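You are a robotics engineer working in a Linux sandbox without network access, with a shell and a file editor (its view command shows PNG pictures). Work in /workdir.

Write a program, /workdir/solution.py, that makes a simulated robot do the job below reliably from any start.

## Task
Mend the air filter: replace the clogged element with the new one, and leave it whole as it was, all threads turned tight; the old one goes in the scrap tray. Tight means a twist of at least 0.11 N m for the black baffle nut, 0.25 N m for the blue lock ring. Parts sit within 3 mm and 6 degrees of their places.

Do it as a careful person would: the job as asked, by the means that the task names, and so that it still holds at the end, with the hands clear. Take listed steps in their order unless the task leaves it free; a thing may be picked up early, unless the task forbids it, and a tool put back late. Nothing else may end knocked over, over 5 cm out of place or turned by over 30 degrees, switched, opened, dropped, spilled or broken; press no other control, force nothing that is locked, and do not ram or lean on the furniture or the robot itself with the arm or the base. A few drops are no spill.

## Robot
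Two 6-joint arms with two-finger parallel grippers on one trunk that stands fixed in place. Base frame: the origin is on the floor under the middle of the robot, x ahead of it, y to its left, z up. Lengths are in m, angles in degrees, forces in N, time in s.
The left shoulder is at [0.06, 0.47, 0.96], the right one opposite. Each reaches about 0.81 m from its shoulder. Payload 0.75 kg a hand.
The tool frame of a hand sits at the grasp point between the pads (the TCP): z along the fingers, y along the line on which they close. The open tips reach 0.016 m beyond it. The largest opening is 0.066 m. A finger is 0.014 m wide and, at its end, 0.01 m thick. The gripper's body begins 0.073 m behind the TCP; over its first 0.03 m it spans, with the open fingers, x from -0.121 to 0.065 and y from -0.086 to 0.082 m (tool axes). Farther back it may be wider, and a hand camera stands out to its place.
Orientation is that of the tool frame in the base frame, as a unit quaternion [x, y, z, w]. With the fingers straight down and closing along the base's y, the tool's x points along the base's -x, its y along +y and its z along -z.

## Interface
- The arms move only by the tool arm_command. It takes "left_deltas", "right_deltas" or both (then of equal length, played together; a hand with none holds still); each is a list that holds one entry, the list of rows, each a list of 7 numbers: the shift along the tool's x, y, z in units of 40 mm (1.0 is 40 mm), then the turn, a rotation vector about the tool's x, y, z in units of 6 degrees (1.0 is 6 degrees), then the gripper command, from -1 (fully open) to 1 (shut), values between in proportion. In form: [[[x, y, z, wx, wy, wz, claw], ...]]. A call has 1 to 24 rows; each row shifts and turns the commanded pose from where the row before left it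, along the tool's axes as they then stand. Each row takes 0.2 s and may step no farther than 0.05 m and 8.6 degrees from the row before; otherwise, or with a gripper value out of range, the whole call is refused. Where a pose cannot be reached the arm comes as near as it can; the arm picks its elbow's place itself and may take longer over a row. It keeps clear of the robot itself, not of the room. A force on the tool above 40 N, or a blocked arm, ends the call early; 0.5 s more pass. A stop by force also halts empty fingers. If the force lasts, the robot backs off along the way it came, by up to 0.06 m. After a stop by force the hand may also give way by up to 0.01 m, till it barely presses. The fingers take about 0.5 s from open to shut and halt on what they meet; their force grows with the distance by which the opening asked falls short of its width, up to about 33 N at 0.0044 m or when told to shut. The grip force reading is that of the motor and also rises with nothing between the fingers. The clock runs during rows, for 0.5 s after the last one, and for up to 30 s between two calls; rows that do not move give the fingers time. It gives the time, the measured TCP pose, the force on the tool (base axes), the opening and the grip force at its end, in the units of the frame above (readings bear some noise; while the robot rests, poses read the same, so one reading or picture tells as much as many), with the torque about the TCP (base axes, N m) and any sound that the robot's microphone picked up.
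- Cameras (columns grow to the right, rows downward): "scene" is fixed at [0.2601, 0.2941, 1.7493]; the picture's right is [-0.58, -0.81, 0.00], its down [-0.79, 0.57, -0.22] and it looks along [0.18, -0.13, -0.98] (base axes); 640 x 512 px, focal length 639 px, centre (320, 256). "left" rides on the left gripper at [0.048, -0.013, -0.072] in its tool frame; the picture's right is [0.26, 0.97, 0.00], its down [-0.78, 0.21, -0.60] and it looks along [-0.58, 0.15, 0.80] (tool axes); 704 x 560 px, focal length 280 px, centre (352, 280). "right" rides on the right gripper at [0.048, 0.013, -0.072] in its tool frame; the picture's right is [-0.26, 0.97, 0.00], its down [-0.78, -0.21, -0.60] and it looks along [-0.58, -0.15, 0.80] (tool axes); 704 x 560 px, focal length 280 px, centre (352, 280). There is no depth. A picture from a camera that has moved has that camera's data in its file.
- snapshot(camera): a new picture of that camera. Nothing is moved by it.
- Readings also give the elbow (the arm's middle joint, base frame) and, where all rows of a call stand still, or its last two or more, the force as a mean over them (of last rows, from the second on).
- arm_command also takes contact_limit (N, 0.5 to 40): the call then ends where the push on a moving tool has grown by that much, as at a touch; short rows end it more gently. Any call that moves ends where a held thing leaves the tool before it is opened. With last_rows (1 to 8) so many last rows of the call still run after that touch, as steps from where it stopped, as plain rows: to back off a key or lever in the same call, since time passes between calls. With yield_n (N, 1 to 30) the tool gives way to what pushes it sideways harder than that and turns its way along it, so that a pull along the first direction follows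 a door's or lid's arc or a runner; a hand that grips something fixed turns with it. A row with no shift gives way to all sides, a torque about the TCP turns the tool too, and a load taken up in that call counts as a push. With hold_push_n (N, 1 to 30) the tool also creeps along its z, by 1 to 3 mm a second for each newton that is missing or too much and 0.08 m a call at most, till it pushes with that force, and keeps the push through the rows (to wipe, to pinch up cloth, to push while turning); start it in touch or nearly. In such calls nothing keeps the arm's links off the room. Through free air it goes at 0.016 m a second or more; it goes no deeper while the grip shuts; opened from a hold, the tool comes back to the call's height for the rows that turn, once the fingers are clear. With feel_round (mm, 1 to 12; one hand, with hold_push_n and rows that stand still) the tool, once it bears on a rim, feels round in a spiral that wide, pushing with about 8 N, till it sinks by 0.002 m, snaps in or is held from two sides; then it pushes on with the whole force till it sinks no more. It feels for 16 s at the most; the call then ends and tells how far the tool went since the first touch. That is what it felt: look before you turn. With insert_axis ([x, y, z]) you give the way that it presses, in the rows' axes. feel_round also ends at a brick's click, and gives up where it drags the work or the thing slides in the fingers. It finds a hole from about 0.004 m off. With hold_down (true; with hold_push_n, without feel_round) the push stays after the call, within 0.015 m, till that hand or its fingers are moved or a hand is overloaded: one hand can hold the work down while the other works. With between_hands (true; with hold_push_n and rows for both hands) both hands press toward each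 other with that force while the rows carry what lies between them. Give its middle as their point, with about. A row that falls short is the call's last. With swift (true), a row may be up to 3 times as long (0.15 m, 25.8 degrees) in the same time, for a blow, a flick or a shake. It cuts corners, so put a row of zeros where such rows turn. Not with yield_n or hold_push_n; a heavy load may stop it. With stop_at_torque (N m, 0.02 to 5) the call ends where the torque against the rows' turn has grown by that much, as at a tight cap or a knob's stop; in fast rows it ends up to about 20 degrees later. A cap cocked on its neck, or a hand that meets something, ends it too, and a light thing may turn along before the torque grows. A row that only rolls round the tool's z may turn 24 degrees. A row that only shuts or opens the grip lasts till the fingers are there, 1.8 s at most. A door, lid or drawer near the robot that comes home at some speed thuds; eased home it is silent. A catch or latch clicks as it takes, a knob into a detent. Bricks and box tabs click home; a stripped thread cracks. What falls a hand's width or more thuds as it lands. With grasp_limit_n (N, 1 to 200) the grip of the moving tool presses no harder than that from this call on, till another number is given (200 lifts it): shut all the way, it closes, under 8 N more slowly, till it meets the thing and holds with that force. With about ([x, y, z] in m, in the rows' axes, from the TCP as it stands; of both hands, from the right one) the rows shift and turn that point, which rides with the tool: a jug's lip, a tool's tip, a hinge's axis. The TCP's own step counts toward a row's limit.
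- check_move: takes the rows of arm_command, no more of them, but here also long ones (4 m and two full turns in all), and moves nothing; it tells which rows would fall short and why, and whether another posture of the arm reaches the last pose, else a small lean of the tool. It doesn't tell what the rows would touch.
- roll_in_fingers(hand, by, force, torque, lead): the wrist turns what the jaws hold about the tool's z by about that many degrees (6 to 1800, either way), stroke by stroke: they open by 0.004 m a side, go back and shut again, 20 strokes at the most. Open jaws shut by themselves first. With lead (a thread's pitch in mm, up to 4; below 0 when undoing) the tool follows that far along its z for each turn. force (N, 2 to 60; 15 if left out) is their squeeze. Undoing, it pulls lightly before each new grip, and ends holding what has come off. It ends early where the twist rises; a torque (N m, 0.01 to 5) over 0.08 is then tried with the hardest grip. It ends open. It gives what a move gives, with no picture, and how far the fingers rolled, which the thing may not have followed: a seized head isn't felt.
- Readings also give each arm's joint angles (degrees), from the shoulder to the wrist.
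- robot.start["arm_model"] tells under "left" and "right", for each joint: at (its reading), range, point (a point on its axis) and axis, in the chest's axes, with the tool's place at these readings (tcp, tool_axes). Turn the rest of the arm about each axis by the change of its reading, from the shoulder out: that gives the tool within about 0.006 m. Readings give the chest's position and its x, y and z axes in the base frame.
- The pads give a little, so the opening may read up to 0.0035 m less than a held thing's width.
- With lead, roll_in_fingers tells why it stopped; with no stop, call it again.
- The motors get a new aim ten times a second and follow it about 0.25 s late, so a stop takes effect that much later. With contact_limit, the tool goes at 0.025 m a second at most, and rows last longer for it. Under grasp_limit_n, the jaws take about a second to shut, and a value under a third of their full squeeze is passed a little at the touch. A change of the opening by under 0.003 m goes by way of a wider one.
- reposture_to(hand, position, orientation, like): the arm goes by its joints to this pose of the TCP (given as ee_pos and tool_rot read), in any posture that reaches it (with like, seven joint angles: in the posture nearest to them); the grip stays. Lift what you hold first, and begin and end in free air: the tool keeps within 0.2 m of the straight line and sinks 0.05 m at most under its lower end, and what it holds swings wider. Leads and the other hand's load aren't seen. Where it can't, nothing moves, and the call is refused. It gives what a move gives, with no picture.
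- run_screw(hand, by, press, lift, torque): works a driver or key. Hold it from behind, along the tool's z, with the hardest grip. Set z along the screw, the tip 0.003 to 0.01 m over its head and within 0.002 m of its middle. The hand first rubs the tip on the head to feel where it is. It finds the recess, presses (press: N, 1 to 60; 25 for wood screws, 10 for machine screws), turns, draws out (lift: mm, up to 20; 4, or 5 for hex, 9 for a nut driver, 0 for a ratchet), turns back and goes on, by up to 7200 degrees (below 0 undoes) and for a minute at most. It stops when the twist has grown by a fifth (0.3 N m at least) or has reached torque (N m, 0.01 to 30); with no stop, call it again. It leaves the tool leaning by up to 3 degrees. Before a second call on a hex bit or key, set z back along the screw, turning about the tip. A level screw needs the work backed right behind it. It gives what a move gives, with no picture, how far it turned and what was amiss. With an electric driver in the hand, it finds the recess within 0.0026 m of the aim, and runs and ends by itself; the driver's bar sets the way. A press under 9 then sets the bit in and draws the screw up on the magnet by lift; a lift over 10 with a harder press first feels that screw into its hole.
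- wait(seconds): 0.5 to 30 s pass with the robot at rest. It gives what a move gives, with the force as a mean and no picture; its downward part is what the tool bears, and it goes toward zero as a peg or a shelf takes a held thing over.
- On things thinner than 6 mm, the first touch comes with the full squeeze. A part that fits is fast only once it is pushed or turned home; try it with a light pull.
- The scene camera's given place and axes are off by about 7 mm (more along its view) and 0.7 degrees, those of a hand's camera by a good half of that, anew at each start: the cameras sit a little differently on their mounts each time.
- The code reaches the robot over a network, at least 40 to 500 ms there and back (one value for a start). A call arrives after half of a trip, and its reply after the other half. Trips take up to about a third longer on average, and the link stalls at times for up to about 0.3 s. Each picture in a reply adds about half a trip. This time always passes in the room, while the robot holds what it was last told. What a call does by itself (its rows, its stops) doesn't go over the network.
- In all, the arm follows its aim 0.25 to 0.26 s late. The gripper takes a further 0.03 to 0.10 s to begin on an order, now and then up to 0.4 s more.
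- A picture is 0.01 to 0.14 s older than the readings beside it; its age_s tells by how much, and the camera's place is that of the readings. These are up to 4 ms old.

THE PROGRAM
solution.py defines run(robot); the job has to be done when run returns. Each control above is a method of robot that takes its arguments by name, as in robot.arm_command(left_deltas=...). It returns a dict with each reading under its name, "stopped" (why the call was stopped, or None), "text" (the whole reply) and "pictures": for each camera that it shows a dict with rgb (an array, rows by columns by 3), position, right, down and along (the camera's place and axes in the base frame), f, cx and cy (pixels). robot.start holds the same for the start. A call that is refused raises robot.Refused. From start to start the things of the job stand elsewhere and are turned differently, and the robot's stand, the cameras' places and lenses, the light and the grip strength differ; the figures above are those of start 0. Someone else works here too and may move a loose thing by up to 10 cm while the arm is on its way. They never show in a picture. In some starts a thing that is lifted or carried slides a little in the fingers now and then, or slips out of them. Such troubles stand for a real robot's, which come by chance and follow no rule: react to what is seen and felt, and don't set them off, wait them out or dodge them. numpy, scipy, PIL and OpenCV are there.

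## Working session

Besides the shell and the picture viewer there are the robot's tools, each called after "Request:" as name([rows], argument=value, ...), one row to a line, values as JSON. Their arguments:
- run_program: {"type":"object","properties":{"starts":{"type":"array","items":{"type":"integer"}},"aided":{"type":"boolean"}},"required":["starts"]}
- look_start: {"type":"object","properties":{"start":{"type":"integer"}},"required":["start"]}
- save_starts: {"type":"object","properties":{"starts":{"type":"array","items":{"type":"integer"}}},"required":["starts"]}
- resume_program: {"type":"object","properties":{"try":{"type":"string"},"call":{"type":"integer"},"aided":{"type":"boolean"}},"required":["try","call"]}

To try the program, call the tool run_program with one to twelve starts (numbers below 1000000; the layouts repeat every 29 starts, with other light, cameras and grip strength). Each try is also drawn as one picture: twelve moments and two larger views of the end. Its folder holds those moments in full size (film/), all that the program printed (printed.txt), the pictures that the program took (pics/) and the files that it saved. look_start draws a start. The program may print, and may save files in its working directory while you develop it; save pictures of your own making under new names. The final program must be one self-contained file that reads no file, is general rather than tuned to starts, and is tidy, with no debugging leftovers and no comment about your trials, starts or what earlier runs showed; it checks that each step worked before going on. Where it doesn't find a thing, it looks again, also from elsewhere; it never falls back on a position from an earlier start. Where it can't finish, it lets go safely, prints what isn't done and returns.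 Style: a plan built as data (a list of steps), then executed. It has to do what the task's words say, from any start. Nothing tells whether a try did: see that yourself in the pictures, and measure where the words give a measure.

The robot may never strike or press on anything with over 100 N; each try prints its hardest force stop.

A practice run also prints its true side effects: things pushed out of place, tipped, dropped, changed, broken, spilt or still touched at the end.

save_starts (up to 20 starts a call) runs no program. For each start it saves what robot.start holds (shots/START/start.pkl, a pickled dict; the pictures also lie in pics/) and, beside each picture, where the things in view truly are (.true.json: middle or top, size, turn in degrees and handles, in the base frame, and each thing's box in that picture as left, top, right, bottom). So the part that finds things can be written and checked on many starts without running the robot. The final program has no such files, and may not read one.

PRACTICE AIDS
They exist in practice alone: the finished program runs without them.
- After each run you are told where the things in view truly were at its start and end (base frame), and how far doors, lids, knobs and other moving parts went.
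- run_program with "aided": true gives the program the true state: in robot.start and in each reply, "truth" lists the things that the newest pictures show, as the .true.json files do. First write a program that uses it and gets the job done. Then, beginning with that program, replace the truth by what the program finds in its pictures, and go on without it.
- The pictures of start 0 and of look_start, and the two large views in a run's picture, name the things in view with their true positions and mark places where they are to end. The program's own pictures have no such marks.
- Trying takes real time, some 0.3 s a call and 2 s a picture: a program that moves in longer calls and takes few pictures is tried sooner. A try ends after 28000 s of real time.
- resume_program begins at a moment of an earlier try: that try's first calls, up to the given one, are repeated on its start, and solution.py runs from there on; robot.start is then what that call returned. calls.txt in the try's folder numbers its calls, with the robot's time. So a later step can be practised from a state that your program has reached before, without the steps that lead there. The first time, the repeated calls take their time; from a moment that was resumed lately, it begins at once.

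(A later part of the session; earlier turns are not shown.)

Request:
run_program(starts=[512,513,514,515,516,517,518,519,520,521,522,523])

```text
start 512: the program ran to its end; ended at 867 s after 495 calls; force stops 0; side effects: none; picture: runs/037_start512/film.png
truly, at the start (base frame, m): yellow swirl ring middle [0.415, 0.08, 0.796], turned -90.0 degrees; new element middle [0.385, -0.173, 0.755], turned -164.0 degrees; clear filter bowl middle [0.415, 0.08, 0.831], turned -90.0 degrees; black baffle nut middle [0.415, 0.08, 0.836], turned -90.0 degrees; blue lock ring middle [0.415, 0.08, 0.797], turned -90.0 degrees; clogged element middle [0.415, 0.08, 0.814], turned -90.0 degrees; filter scrap top [0.372, 0.308, 0.744], turned -125.0 degrees; scrap tray middle [0.372, 0.308, 0.754], turned -125.0 degrees; leaflet middle [0.642, 0.086, 0.873], turned -93.0 degrees
truly, at the end (base frame, m): yellow swirl ring middle [0.415, 0.08, 0.796], turned -90.0 degrees; new element middle [0.415, 0.08, 0.814], turned -165.0 degrees; clear filter bowl middle [0.415, 0.079, 0.831], turned -90.0 degrees; black baffle nut middle [0.415, 0.08, 0.836], turned -10.0 degrees; blue lock ring middle [0.415, 0.08, 0.797], turned 130.0 degrees; clogged element middle [0.373, 0.305, 0.759], turned -60.0 degrees; filter scrap top [0.372, 0.308, 0.744], turned -125.0 degrees; green abrasive flap middle [0.381, -0.494, 0.766], turned 0.0 degrees; blue abrasive flap middle [0.445, -0.494, 0.766], turned 0.0 degrees; blue abrasive flap middle [0.381, -0.54, 0.766], turned 0.0 degrees; scrap tray middle [0.372, 0.308, 0.754], turned -125.0 degrees; red abrasive flap middle [0.445, -0.54, 0.766], turned 0.0 degrees; red abrasive flap middle [0.509, -0.494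, 0.766], turned 0.0 degrees; red abrasive flap middle [0.381, -0.586, 0.766], turned 0.0 degrees; cream flap holder middle [0.445, -0.54, 0.747], turned -90.0 degrees; green abrasive flap middle [0.445, -0.586, 0.766], turned 0.0 degrees
The filter is mended and the clogged element is in the scrap tray.

start 513: the program ran to its end; ended at 843 s after 503 calls; force stops 0; side effects: none; picture: runs/037_start513/film.png
truly, at the start (base frame, m): yellow swirl ring middle [0.365, 0.13, 0.796], turned -90.0 degrees; new element middle [0.368, -0.044, 0.755], turned -29.0 degrees; clear filter bowl middle [0.365, 0.13, 0.831], turned -90.0 degrees; black baffle nut middle [0.365, 0.13, 0.836], turned -90.0 degrees; blue lock ring middle [0.365, 0.13, 0.797], turned -90.0 degrees; clogged element middle [0.365, 0.13, 0.814], turned -90.0 degrees; filter scrap top [0.311, 0.392, 0.744], turned -92.0 degrees; scrap tray middle [0.311, 0.392, 0.754], turned -92.0 degrees; leaflet middle [0.623, 0.022, 0.873], turned -102.0 degrees
truly, at the end (base frame, m): new element middle [0.365, 0.13, 0.814], turned -29.0 degrees; clear filter bowl middle [0.365, 0.131, 0.831], turned -91.0 degrees; black baffle nut middle [0.365, 0.13, 0.836], turned 28.0 degrees; blue lock ring middle [0.365, 0.13, 0.797], turned 146.0 degrees; clogged element middle [0.314, 0.392, 0.759], turned -75.0 degrees; filter scrap top [0.312, 0.392, 0.744], turned -92.0 degrees; green abrasive flap middle [0.331, -0.444, 0.766], turned 0.0 degrees; blue abrasive flap middle [0.395, -0.444, 0.766], turned 0.0 degrees; blue abrasive flap middle [0.331, -0.49, 0.766], turned 0.0 degrees; red abrasive flap middle [0.395, -0.49, 0.766], turned 0.0 degrees; scrap tray middle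 [0.312, 0.392, 0.754], turned -92.0 degrees; red abrasive flap middle [0.459, -0.444, 0.766], turned 0.0 degrees; red abrasive flap middle [0.331, -0.536, 0.766], turned 0.0 degrees; green abrasive flap middle [0.395, -0.536, 0.766], turned 0.0 degrees; blue abrasive flap middle [0.459, -0.49, 0.766], turned 0.0 degrees; cream flap holder middle [0.395, -0.49, 0.747], turned -90.0 degrees
The filter is mended and the clogged element is in the scrap tray.

start 514: the program ran to its end; ended at 914 s after 473 calls; force stops 0; side effects: none; picture: runs/037_start514/film.png
truly, at the start (base frame, m): yellow swirl ring middle [0.465, 0.08, 0.796], turned -90.0 degrees; new element middle [0.484, -0.104, 0.755], turned 168.0 degrees; clear filter bowl middle [0.465, 0.08, 0.831], turned -90.0 degrees; black baffle nut middle [0.465, 0.08, 0.836], turned -90.0 degrees; blue lock ring middle [0.465, 0.08, 0.797], turned -90.0 degrees; clogged element middle [0.465, 0.08, 0.814], turned -90.0 degrees; filter scrap top [0.459, 0.346, 0.744], turned -77.0 degrees; scrap tray middle [0.459, 0.346, 0.754], turned -77.0 degrees; leaflet middle [0.678, 0.045, 0.873], turned -82.0 degrees
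truly, at the end (base frame, m): clogged element middle [0.461, 0.346, 0.759], turned -60.0 degrees; filter scrap top [0.459, 0.346, 0.744], turned -77.0 degrees; green abrasive flap middle [0.431, -0.494, 0.766], turned 0.0 degrees; blue abrasive flap middle [0.431, -0.54, 0.766], turned 0.0 degrees; blue abrasive flap middle [0.495, -0.494, 0.766], turned 0.0 degrees; scrap tray middle [0.459, 0.346, 0.754], turned -77.0 degrees; red abrasive flap middle [0.495, -0.54, 0.766], turned 0.0 degrees; red abrasive flap middle [0.431, -0.586, 0.766], turned 0.0 degrees; cream flap holder middle [0.495, -0.54, 0.747], turned -90.0 degrees; red abrasive flap middle [0.559, -0.494, 0.766], turned 0.0 degrees; green abrasive flap middle [0.495, -0.586, 0.766], turned 0.0 degrees
The filter is mended and the clogged element is in the scrap tray.

start 515: the program ran to its end; ended at 838 s after 474 calls; force stops 0; side effects: none; picture: runs/037_start515/film.png
truly, at the start (base frame, m): yellow swirl ring middle [0.315, 0.08, 0.796], turned -90.0 degrees; new element middle [0.352, -0.095, 0.755], turned -116.0 degrees; clear filter bowl middle [0.315, 0.08, 0.831], turned -90.0 degrees; black baffle nut middle [0.315, 0.08, 0.836], turned -90.0 degrees; blue lock ring middle [0.315, 0.08, 0.797], turned -90.0 degrees; clogged element middle [0.315, 0.08, 0.814], turned -90.0 degrees; filter scrap top [0.424, 0.245, 0.744], turned -90.0 degrees; scrap tray middle [0.424, 0.245, 0.754], turned -90.0 degrees; leaflet middle [0.619, 0.196, 0.873], turned -93.0 degrees
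truly, at the end (base frame, m): yellow swirl ring middle [0.315, 0.08, 0.796], turned -90.0 degrees; new element middle [0.315, 0.079, 0.814], turned -157.0 degrees; clear filter bowl middle [0.316, 0.08, 0.831], turned -88.0 degrees; black baffle nut middle [0.315, 0.08, 0.836], turned 11.0 degrees; blue lock ring middle [0.315, 0.08, 0.797], turned 146.0 degrees; clogged element middle [0.427, 0.24, 0.759], turned -180.0 degrees; filter scrap top [0.424, 0.245, 0.744], turned -90.0 degrees; blue abrasive flap middle [0.345, -0.494, 0.766], turned 0.0 degrees; red abrasive flap middle [0.409, -0.494, 0.766], turned 0.0 degrees; green abrasive flap middle [0.281, -0.494, 0.766], turned 0.0 degrees; red abrasive flap middle [0.345, -0.54, 0.766], turned 0.0 degrees; blue abrasive flap middle [0.409, -0.54, 0.766], turned 0.0 degrees; blue abrasive flap middle [0.281, -0.54, 0.766], turned 0.0 degrees; cream flap holder middle [0.345, -0.54, 0.747], turned -90.0 degrees; green abrasive flap middle [0.345, -0.586, 0.766], turned 0.0 degrees; green abrasive flap middle [0.409, -0.586, 0.766], turned 0.0 degrees
The filter is mended and the clogged element is in the scrap tray.

start 516: the program ran to its end; ended at 964 s after 471 calls; force stops 0; side effects: none; picture: runs/037_start516/film.png
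truly, at the start (base frame, m): yellow swirl ring middle [0.365, 0.08, 0.796], turned -90.0 degrees; new element middle [0.358, -0.115, 0.755], turned 94.0 degrees; clear filter bowl middle [0.365, 0.08, 0.831], turned -90.0 degrees; black baffle nut middle [0.365, 0.08, 0.836], turned -90.0 degrees; blue lock ring middle [0.365, 0.08, 0.797], turned -90.0 degrees; clogged element middle [0.365, 0.08, 0.814], turned -90.0 degrees; filter scrap top [0.344, 0.253, 0.744], turned -72.0 degrees; scrap tray middle [0.344, 0.253, 0.754], turned -72.0 degrees; leaflet middle [0.6, 0.129, 0.873], turned -105.0 degrees
truly, at the end (base frame, m): new element middle [0.365, 0.08, 0.814], turned 95.0 degrees; clear filter bowl middle [0.365, 0.08, 0.831], turned -89.0 degrees; black baffle nut middle [0.365, 0.08, 0.836], turned -29.0 degrees; blue lock ring middle [0.365, 0.08, 0.797], turned 71.0 degrees; clogged element middle [0.344, 0.251, 0.759], turned -45.0 degrees; filter scrap top [0.344, 0.253, 0.744], turned -72.0 degrees; green abrasive flap middle [0.331, -0.494, 0.766], turned 0.0 degrees; blue abrasive flap middle [0.395, -0.494, 0.766], turned 0.0 degrees; red abrasive flap middle [0.459, -0.494, 0.766], turned 0.0 degrees; blue abrasive flap middle [0.331, -0.54, 0.766], turned 0.0 degrees; red abrasive flap middle [0.395, -0.54, 0.766], turned 0.0 degrees; blue abrasive flap middle [0.459, -0.54, 0.766], turned 0.0 degrees; cream flap holder middle [0.395, -0.54, 0.747], turned -90.0 degrees; red abrasive flap middle [0.331, -0.586, 0.766], turned 0.0 degrees; green abrasive flap middle [0.395, -0.586, 0.766], turned 0.0 degrees; scrap tray middle [0.344, 0.253, 0.754], turned -72.0 degrees
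The filter is mended and the clogged element is in the scrap tray.

start 517: the program ran to its end; ended at 846 s after 477 calls; force stops 0; side effects: none; picture: runs/037_start517/film.png
truly, at the start (base frame, m): yellow swirl ring middle [0.415, 0.08, 0.796], turned -90.0 degrees; new element middle [0.527, -0.077, 0.755], turned -152.0 degrees; clear filter bowl middle [0.415, 0.08, 0.831], turned -90.0 degrees; black baffle nut middle [0.415, 0.08, 0.836], turned -90.0 degrees; blue lock ring middle [0.415, 0.08, 0.797], turned -90.0 degrees; clogged element middle [0.415, 0.08, 0.814], turned -90.0 degrees; filter scrap top [0.347, 0.3, 0.744], turned -94.0 degrees; scrap tray middle [0.347, 0.3, 0.754], turned -94.0 degrees
truly, at the end (base frame, m): clear filter bowl middle [0.415, 0.08, 0.831], turned -91.0 degrees; black baffle nut middle [0.415, 0.08, 0.836], turned 22.0 degrees; blue lock ring middle [0.415, 0.08, 0.797], turned 150.0 degrees; clogged element middle [0.35, 0.299, 0.759], turned -75.0 degrees; filter scrap top [0.348, 0.299, 0.744], turned -94.0 degrees; green abrasive flap middle [0.381, -0.494, 0.766], turned 0.0 degrees; blue abrasive flap middle [0.445, -0.494, 0.766], turned 0.0 degrees; blue abrasive flap middle [0.381, -0.54, 0.766], turned 0.0 degrees; scrap tray middle [0.348, 0.299, 0.754], turned -94.0 degrees; red abrasive flap middle [0.445, -0.54, 0.766], turned 0.0 degrees; red abrasive flap middle [0.509, -0.494, 0.766], turned 0.0 degrees; red abrasive flap middle [0.381, -0.586, 0.766], turned 0.0 degrees; cream flap holder middle [0.445, -0.54, 0.747], turned -90.0 degrees; green abrasive flap middle [0.445, -0.586, 0.766], turned 0.0 degrees; blue abrasive flap middle [0.509, -0.54, 0.766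], turned 0.0 degrees; green abrasive flap middle [0.509, -0.586, 0.766], turned 0.0 degrees
The filter is mended and the clogged element is in the scrap tray.

start 518: the program ran to its end; ended at 805 s after 484 calls; force stops 0; side effects: none; picture: runs/037_start518/film.png
truly, at the start (base frame, m): yellow swirl ring middle [0.465, 0.08, 0.796], turned -90.0 degrees; new element middle [0.516, -0.171, 0.755], turned -12.0 degrees; clear filter bowl middle [0.465, 0.08, 0.831], turned -90.0 degrees; black baffle nut middle [0.465, 0.08, 0.836], turned -90.0 degrees; blue lock ring middle [0.465, 0.08, 0.797], turned -90.0 degrees; clogged element middle [0.465, 0.08, 0.814], turned -90.0 degrees; filter scrap top [0.526, 0.312, 0.744], turned -98.0 degrees; scrap tray middle [0.526, 0.312, 0.754], turned -98.0 degrees; leaflet middle [0.749, 0.192, 0.873], turned -91.0 degrees
truly, at the end (base frame, m): yellow swirl ring middle [0.465, 0.08, 0.796], turned -87.0 degrees; new element middle [0.465, 0.08, 0.814], turned -14.0 degrees; clear filter bowl middle [0.465, 0.08, 0.831], turned -80.0 degrees; black baffle nut middle [0.465, 0.08, 0.836], turned 28.0 degrees; blue lock ring middle [0.465, 0.08, 0.797], turned 68.0 degrees; clogged element middle [0.526, 0.311, 0.759], turned -75.0 degrees; filter scrap top [0.526, 0.312, 0.744], turned -98.0 degrees; green abrasive flap middle [0.431, -0.494, 0.766], turned 0.0 degrees; blue abrasive flap middle [0.431, -0.54, 0.766], turned 0.0 degrees; blue abrasive flap middle [0.495, -0.494, 0.766], turned 0.0 degrees; red abrasive flap middle [0.431, -0.586, 0.766], turned 0.0 degrees; red abrasive flap middle [0.495, -0.54, 0.766], turned 0.0 degrees; cream flap holder middle [0.495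, -0.54, 0.747], turned -90.0 degrees; red abrasive flap middle [0.559, -0.494, 0.766], turned 0.0 degrees; green abrasive flap middle [0.495, -0.586, 0.766], turned 0.0 degrees; scrap tray middle [0.526, 0.312, 0.754], turned -98.0 degrees
The filter is mended and the clogged element is in the scrap tray.

start 519: the program ran to its end; ended at 729 s after 428 calls; force stops 0; side effects: none; picture: runs/037_start519/film.png
truly, at the start (base frame, m): yellow swirl ring middle [0.365, 0.13, 0.796], turned -90.0 degrees; new element middle [0.485, 0.077, 0.755], turned 78.0 degrees; clear filter bowl middle [0.365, 0.13, 0.831], turned -90.0 degrees; black baffle nut middle [0.365, 0.13, 0.836], turned -90.0 degrees; blue lock ring middle [0.365, 0.13, 0.797], turned -90.0 degrees; clogged element middle [0.365, 0.13, 0.814], turned -90.0 degrees; filter scrap top [0.434, 0.325, 0.744], turned -76.0 degrees; scrap tray middle [0.434, 0.325, 0.754], turned -76.0 degrees; leaflet middle [0.674, 0.022, 0.873], turned -101.0 degrees
truly, at the end (base frame, m): new element middle [0.365, 0.13, 0.814], turned 78.0 degrees; clear filter bowl middle [0.366, 0.13, 0.831], turned -90.0 degrees; black baffle nut middle [0.365, 0.13, 0.836], turned 28.0 degrees; blue lock ring middle [0.365, 0.13, 0.797], turned 89.0 degrees; clogged element middle [0.434, 0.326, 0.759], turned -60.0 degrees; filter scrap top [0.434, 0.325, 0.744], turned -76.0 degrees; green abrasive flap middle [0.331, -0.444, 0.766], turned 0.0 degrees; blue abrasive flap middle [0.395, -0.444, 0.766], turned 0.0 degrees; blue abrasive flap middle [0.331, -0.49, 0.766], turned 0.0 degrees; red abrasive flap middle [0.395, -0.49, 0.766], turned 0.0 degrees; red abrasive flap middle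 [0.459, -0.444, 0.766], turned 0.0 degrees; red abrasive flap middle [0.331, -0.536, 0.766], turned 0.0 degrees; green abrasive flap middle [0.395, -0.536, 0.766], turned 0.0 degrees; blue abrasive flap middle [0.459, -0.49, 0.766], turned 0.0 degrees; cream flap holder middle [0.395, -0.49, 0.747], turned -90.0 degrees; scrap tray middle [0.434, 0.325, 0.754], turned -76.0 degrees
The filter is mended and the clogged element is in the scrap tray.

start 520: the program ran to its end; ended at 937 s after 507 calls; force stops 0; side effects: none; picture: runs/037_start520/film.png
truly, at the start (base frame, m): yellow swirl ring middle [0.465, 0.08, 0.796], turned -90.0 degrees; new element middle [0.542, -0.234, 0.755], turned -125.0 degrees; clear filter bowl middle [0.465, 0.08, 0.831], turned -90.0 degrees; black baffle nut middle [0.465, 0.08, 0.836], turned -90.0 degrees; blue lock ring middle [0.465, 0.08, 0.797], turned -90.0 degrees; clogged element middle [0.465, 0.08, 0.814], turned -90.0 degrees; filter scrap top [0.433, 0.295, 0.744], turned -120.0 degrees; scrap tray middle [0.433, 0.295, 0.754], turned -120.0 degrees
truly, at the end (base frame, m): yellow swirl ring middle [0.465, 0.08, 0.796], turned -90.0 degrees; new element middle [0.465, 0.08, 0.814], turned -143.0 degrees; clear filter bowl middle [0.464, 0.08, 0.831], turned -89.0 degrees; black baffle nut middle [0.465, 0.08, 0.836], turned 1.0 degrees; blue lock ring middle [0.465, 0.08, 0.797], turned 139.0 degrees; clogged element middle [0.435, 0.295, 0.759], turned -75.0 degrees; filter scrap top [0.433, 0.295, 0.744], turned -120.0 degrees; green abrasive flap middle [0.431, -0.494, 0.766], turned 0.0 degrees; blue abrasive flap middle [0.431, -0.54, 0.766], turned 0.0 degrees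; blue abrasive flap middle [0.495, -0.494, 0.766], turned 0.0 degrees; scrap tray middle [0.433, 0.295, 0.754], turned -120.0 degrees; red abrasive flap middle [0.431, -0.586, 0.766], turned 0.0 degrees; red abrasive flap middle [0.495, -0.54, 0.766], turned 0.0 degrees; cream flap holder middle [0.495, -0.54, 0.747], turned -90.0 degrees; red abrasive flap middle [0.559, -0.494, 0.766], turned 0.0 degrees; green abrasive flap middle [0.495, -0.586, 0.766], turned 0.0 degrees
The filter is mended and the clogged element is in the scrap tray.

start 521: the program ran to its end; ended at 898 s after 458 calls; force stops 0; side effects: none; picture: runs/037_start521/film.png
truly, at the start (base frame, m): yellow swirl ring middle [0.465, 0.13, 0.796], turned -90.0 degrees; new element middle [0.349, 0.058, 0.755], turned -68.0 degrees; clear filter bowl middle [0.465, 0.13, 0.831], turned -90.0 degrees; black baffle nut middle [0.465, 0.13, 0.836], turned -90.0 degrees; blue lock ring middle [0.465, 0.13, 0.797], turned -90.0 degrees; clogged element middle [0.465, 0.13, 0.814], turned -90.0 degrees; filter scrap top [0.395, 0.355, 0.744], turned -76.0 degrees; scrap tray middle [0.395, 0.355, 0.754], turned -76.0 degrees
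truly, at the end (base frame, m): new element middle [0.465, 0.13, 0.814], turned -68.0 degrees; clear filter bowl middle [0.465, 0.129, 0.831], turned -89.0 degrees; black baffle nut middle [0.465, 0.13, 0.836], turned 14.0 degrees; blue lock ring middle [0.465, 0.13, 0.797], turned 138.0 degrees; clogged element middle [0.394, 0.354, 0.759], turned -59.0 degrees; filter scrap top [0.396, 0.355, 0.744], turned -76.0 degrees; green abrasive flap middle [0.431, -0.444, 0.766], turned 0.0 degrees; blue abrasive flap middle [0.431, -0.49, 0.766], turned 0.0 degrees; scrap tray middle [0.396, 0.355, 0.754], turned -76.0 degrees; blue abrasive flap middle [0.495, -0.444, 0.766], turned 0.0 degrees; red abrasive flap middle [0.431, -0.536, 0.766], turned 0.0 degrees; red abrasive flap middle [0.495, -0.49, 0.766], turned 0.0 degrees; green abrasive flap middle [0.495, -0.536, 0.766], turned 0.0 degrees; cream flap holder middle [0.495, -0.49, 0.747], turned -90.0 degrees; red abrasive flap middle [0.559, -0.444, 0.766], turned 0.0 degrees; blue abrasive flap middle [0.559, -0.49, 0.766], turned 0.0 degrees
The filter is mended and the clogged element is in the scrap tray.

start 522: the program ran to its end; ended at 1397 s after 945 calls; force stops 0; side effects: none; picture: runs/037_start522/film.png
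truly, at the start (base frame, m): yellow swirl ring middle [0.515, 0.13, 0.796], turned -90.0 degrees; new element middle [0.45, -0.128, 0.755], turned -66.0 degrees; clear filter bowl middle [0.515, 0.13, 0.831], turned -90.0 degrees; black baffle nut middle [0.515, 0.13, 0.836], turned -90.0 degrees; blue lock ring middle [0.515, 0.13, 0.797], turned -90.0 degrees; clogged element middle [0.515, 0.13, 0.814], turned -90.0 degrees; filter scrap top [0.526, 0.359, 0.744], turned -104.0 degrees; scrap tray middle [0.526, 0.359, 0.754], turned -104.0 degrees; leaflet middle [0.757, 0.22, 0.873], turned -106.0 degrees
truly, at the end (base frame, m): yellow swirl ring middle [0.515, 0.13, 0.796], turned -90.0 degrees; new element middle [0.515, 0.13, 0.814], turned -55.0 degrees; clear filter bowl middle [0.461, 0.228, 0.768], turned 85.0 degrees; black baffle nut middle [0.515, 0.13, 0.836], turned 157.0 degrees; blue lock ring middle [0.452, 0.235, 0.748], turned 46.0 degrees; clogged element middle [0.519, 0.359, 0.759], turned -45.0 degrees; filter scrap top [0.527, 0.359, 0.744], turned -104.0 degrees; green abrasive flap middle [0.481, -0.444, 0.766], turned 0.0 degrees; blue abrasive flap middle [0.481, -0.49, 0.766], turned 0.0 degrees; red abrasive flap middle [0.481, -0.536, 0.766], turned 0.0 degrees; scrap tray middle [0.527, 0.359, 0.754], turned -104.0 degrees; blue abrasive flap middle [0.545, -0.444, 0.766], turned 0.0 degrees; red abrasive flap middle [0.545, -0.49, 0.766], turned 0.0 degrees; green abrasive flap middle [0.545, -0.536, 0.766], turned 0.0 degrees; cream flap holder middle [0.545, -0.49, 0.747], turned -90.0 degrees; red abrasive flap middle [0.609, -0.444, 0.766], turned 0.0 degrees
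Trying to set the bowl and its ring aside: the bowl slipped out of the fingers.
Trying to put the bowl and its ring back: the fingers shut to 0.0309 m instead of 0.0368 m.
Trying to put the bowl and its ring back: the bowl could not be taken up.
Trying to put the bowl and its ring back: the bowl could not be taken up.
Trying to put the bowl and its ring back: the bowl could not be taken up.
Trying to put the bowl and its ring back: the fingers shut to 0.0312 m instead of 0.0368 m.
Not done: put the bowl and its ring back; turn the lock ring tight; see that the clogged element still lies in the scrap tray; take the hands clear.

start 523: the program ran to its end; ended at 1063 s after 524 calls; force stops 0; side effects: none; picture: runs/037_start523/film.png
truly, at the start (base frame, m): yellow swirl ring middle [0.415, 0.08, 0.796], turned -90.0 degrees; new element middle [0.521, -0.148, 0.755], turned -175.0 degrees; clear filter bowl middle [0.415, 0.08, 0.831], turned -90.0 degrees; black baffle nut middle [0.415, 0.08, 0.836], turned -90.0 degrees; blue lock ring middle [0.415, 0.08, 0.797], turned -90.0 degrees; clogged element middle [0.415, 0.08, 0.814], turned -90.0 degrees; filter scrap top [0.378, 0.295, 0.744], turned -73.0 degrees; scrap tray middle [0.378, 0.295, 0.754], turned -73.0 degrees; leaflet middle [0.659, 0.03, 0.873], turned -89.0 degrees
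truly, at the end (base frame, m): yellow swirl ring middle [0.415, 0.08, 0.796], turned -89.0 degrees; new element middle [0.415, 0.08, 0.814], turned -132.0 degrees; clear filter bowl middle [0.415, 0.08, 0.831], turned -90.0 degrees; black baffle nut middle [0.415, 0.08, 0.836], turned -8.0 degrees; blue lock ring middle [0.415, 0.08, 0.797], turned 72.0 degrees; clogged element middle [0.381, 0.294, 0.759], turned -60.0 degrees; filter scrap top [0.378, 0.295, 0.744], turned -73.0 degrees; green abrasive flap middle [0.381, -0.494, 0.766], turned 0.0 degrees; blue abrasive flap middle [0.445, -0.494, 0.766], turned 0.0 degrees; blue abrasive flap middle [0.381, -0.54, 0.766], turned 0.0 degrees; scrap tray middle [0.378, 0.295, 0.754], turned -73.0 degrees; red abrasive flap middle [0.445, -0.54, 0.766], turned 0.0 degrees; red abrasive flap middle [0.381, -0.586, 0.766], turned 0.0 degrees; red abrasive flap middle [0.509, -0.494, 0.766], turned 0.0 degrees; cream flap holder middle [0.445, -0.54, 0.747], turned -90.0 degrees; green abrasive flap middle [0.445, -0.586, 0.766], turned 0.0 degrees
Trying to put the bowl and its ring back: the bowl slipped out of the fingers.
The filter is mended and the clogged element is in the scrap tray.
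```

```bash
cd /workdir; md5sum solution.py dev/solution_037.py; ls runs/037_start522; cat runs/037_start522/printed.txt; wc -l runs/037_start522/calls.txt; ls runs/037_start522/pics | head -100; wc -l src/*.py
```

```text
5c572fcf4772d199a6ed002528e365a2  solution.py
5c572fcf4772d199a6ed002528e365a2  dev/solution_037.py
calls.txt
film
film.png
pics
printed.txt
solution.py
Trying to set the bowl and its ring aside: the bowl slipped out of the fingers.
Trying to put the bowl and its ring back: the fingers shut to 0.0309 m instead of 0.0368 m.
Trying to put the bowl and its ring back: the bowl could not be taken up.
Trying to put the bowl and its ring back: the bowl could not be taken up.
Trying to put the bowl and its ring back: the bowl could not be taken up.
Trying to put the bowl and its ring back: the fingers shut to 0.0312 m instead of 0.0368 m.
Not done: put the bowl and its ring back; turn the lock ring tight; see that the clogged element still lies in the scrap tray; take the hands clear.
945 runs/037_start522/calls.txt
000_left.json
000_left.png
000_right.json
000_right.png
000_scene.json
000_scene.png
004_right.json
004_right.png
005_right.json
005_right.png
006_right.json
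006_right.png
009_right.json
009_right.png
011_right.json
011_right.png
014_right.json
014_right.png
018_left.json
018_left.png
019_left.json
019_left.png
020_left.json
020_left.png
022_left.json
022_left.png
025_left.json
025_left.png
029_left.json
029_left.png
032_left.json
032_left.png
036_left.json
036_left.png
047_left.json
047_left.png
055_left.json
055_left.png
064_left.json
064_left.png
076_left.json
076_left.png
083_left.json
083_left.png
088_left.json
088_left.png
092_left.json
092_left.png
094_left.json
094_left.png
098_left.json
098_left.png
1000_left.json
1000_left.png
106_left.json
106_left.png
111_left.json
111_left.png
114_left.json
114_left.png
116_left.json
116_left.png
130_left.json
130_left.png
139_left.json
139_left.png
146_left.json
146_left.png
157_left.json
157_left.png
166_left.json
166_left.png
175_left.json
175_left.png
181_left.json
181_left.png
190_left.json
190_left.png
197_left.json
197_left.png
202_left.json
202_left.png
205_left.json
205_left.png
207_left.json
207_left.png
211_left.json
211_left.png
215_left.json
215_left.png
217_left.json
217_left.png
223_left.json
223_left.png
228_left.json
228_left.png
231_left.json
231_left.png
239_left.json
239_left.png
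  101 src/a_geo.py
  385 src/b_vis.py
  265 src/c_arm.py
  116 src/d_bench.py
  579 src/e_job.py
   47 src/f_run.py
 1493 total
```

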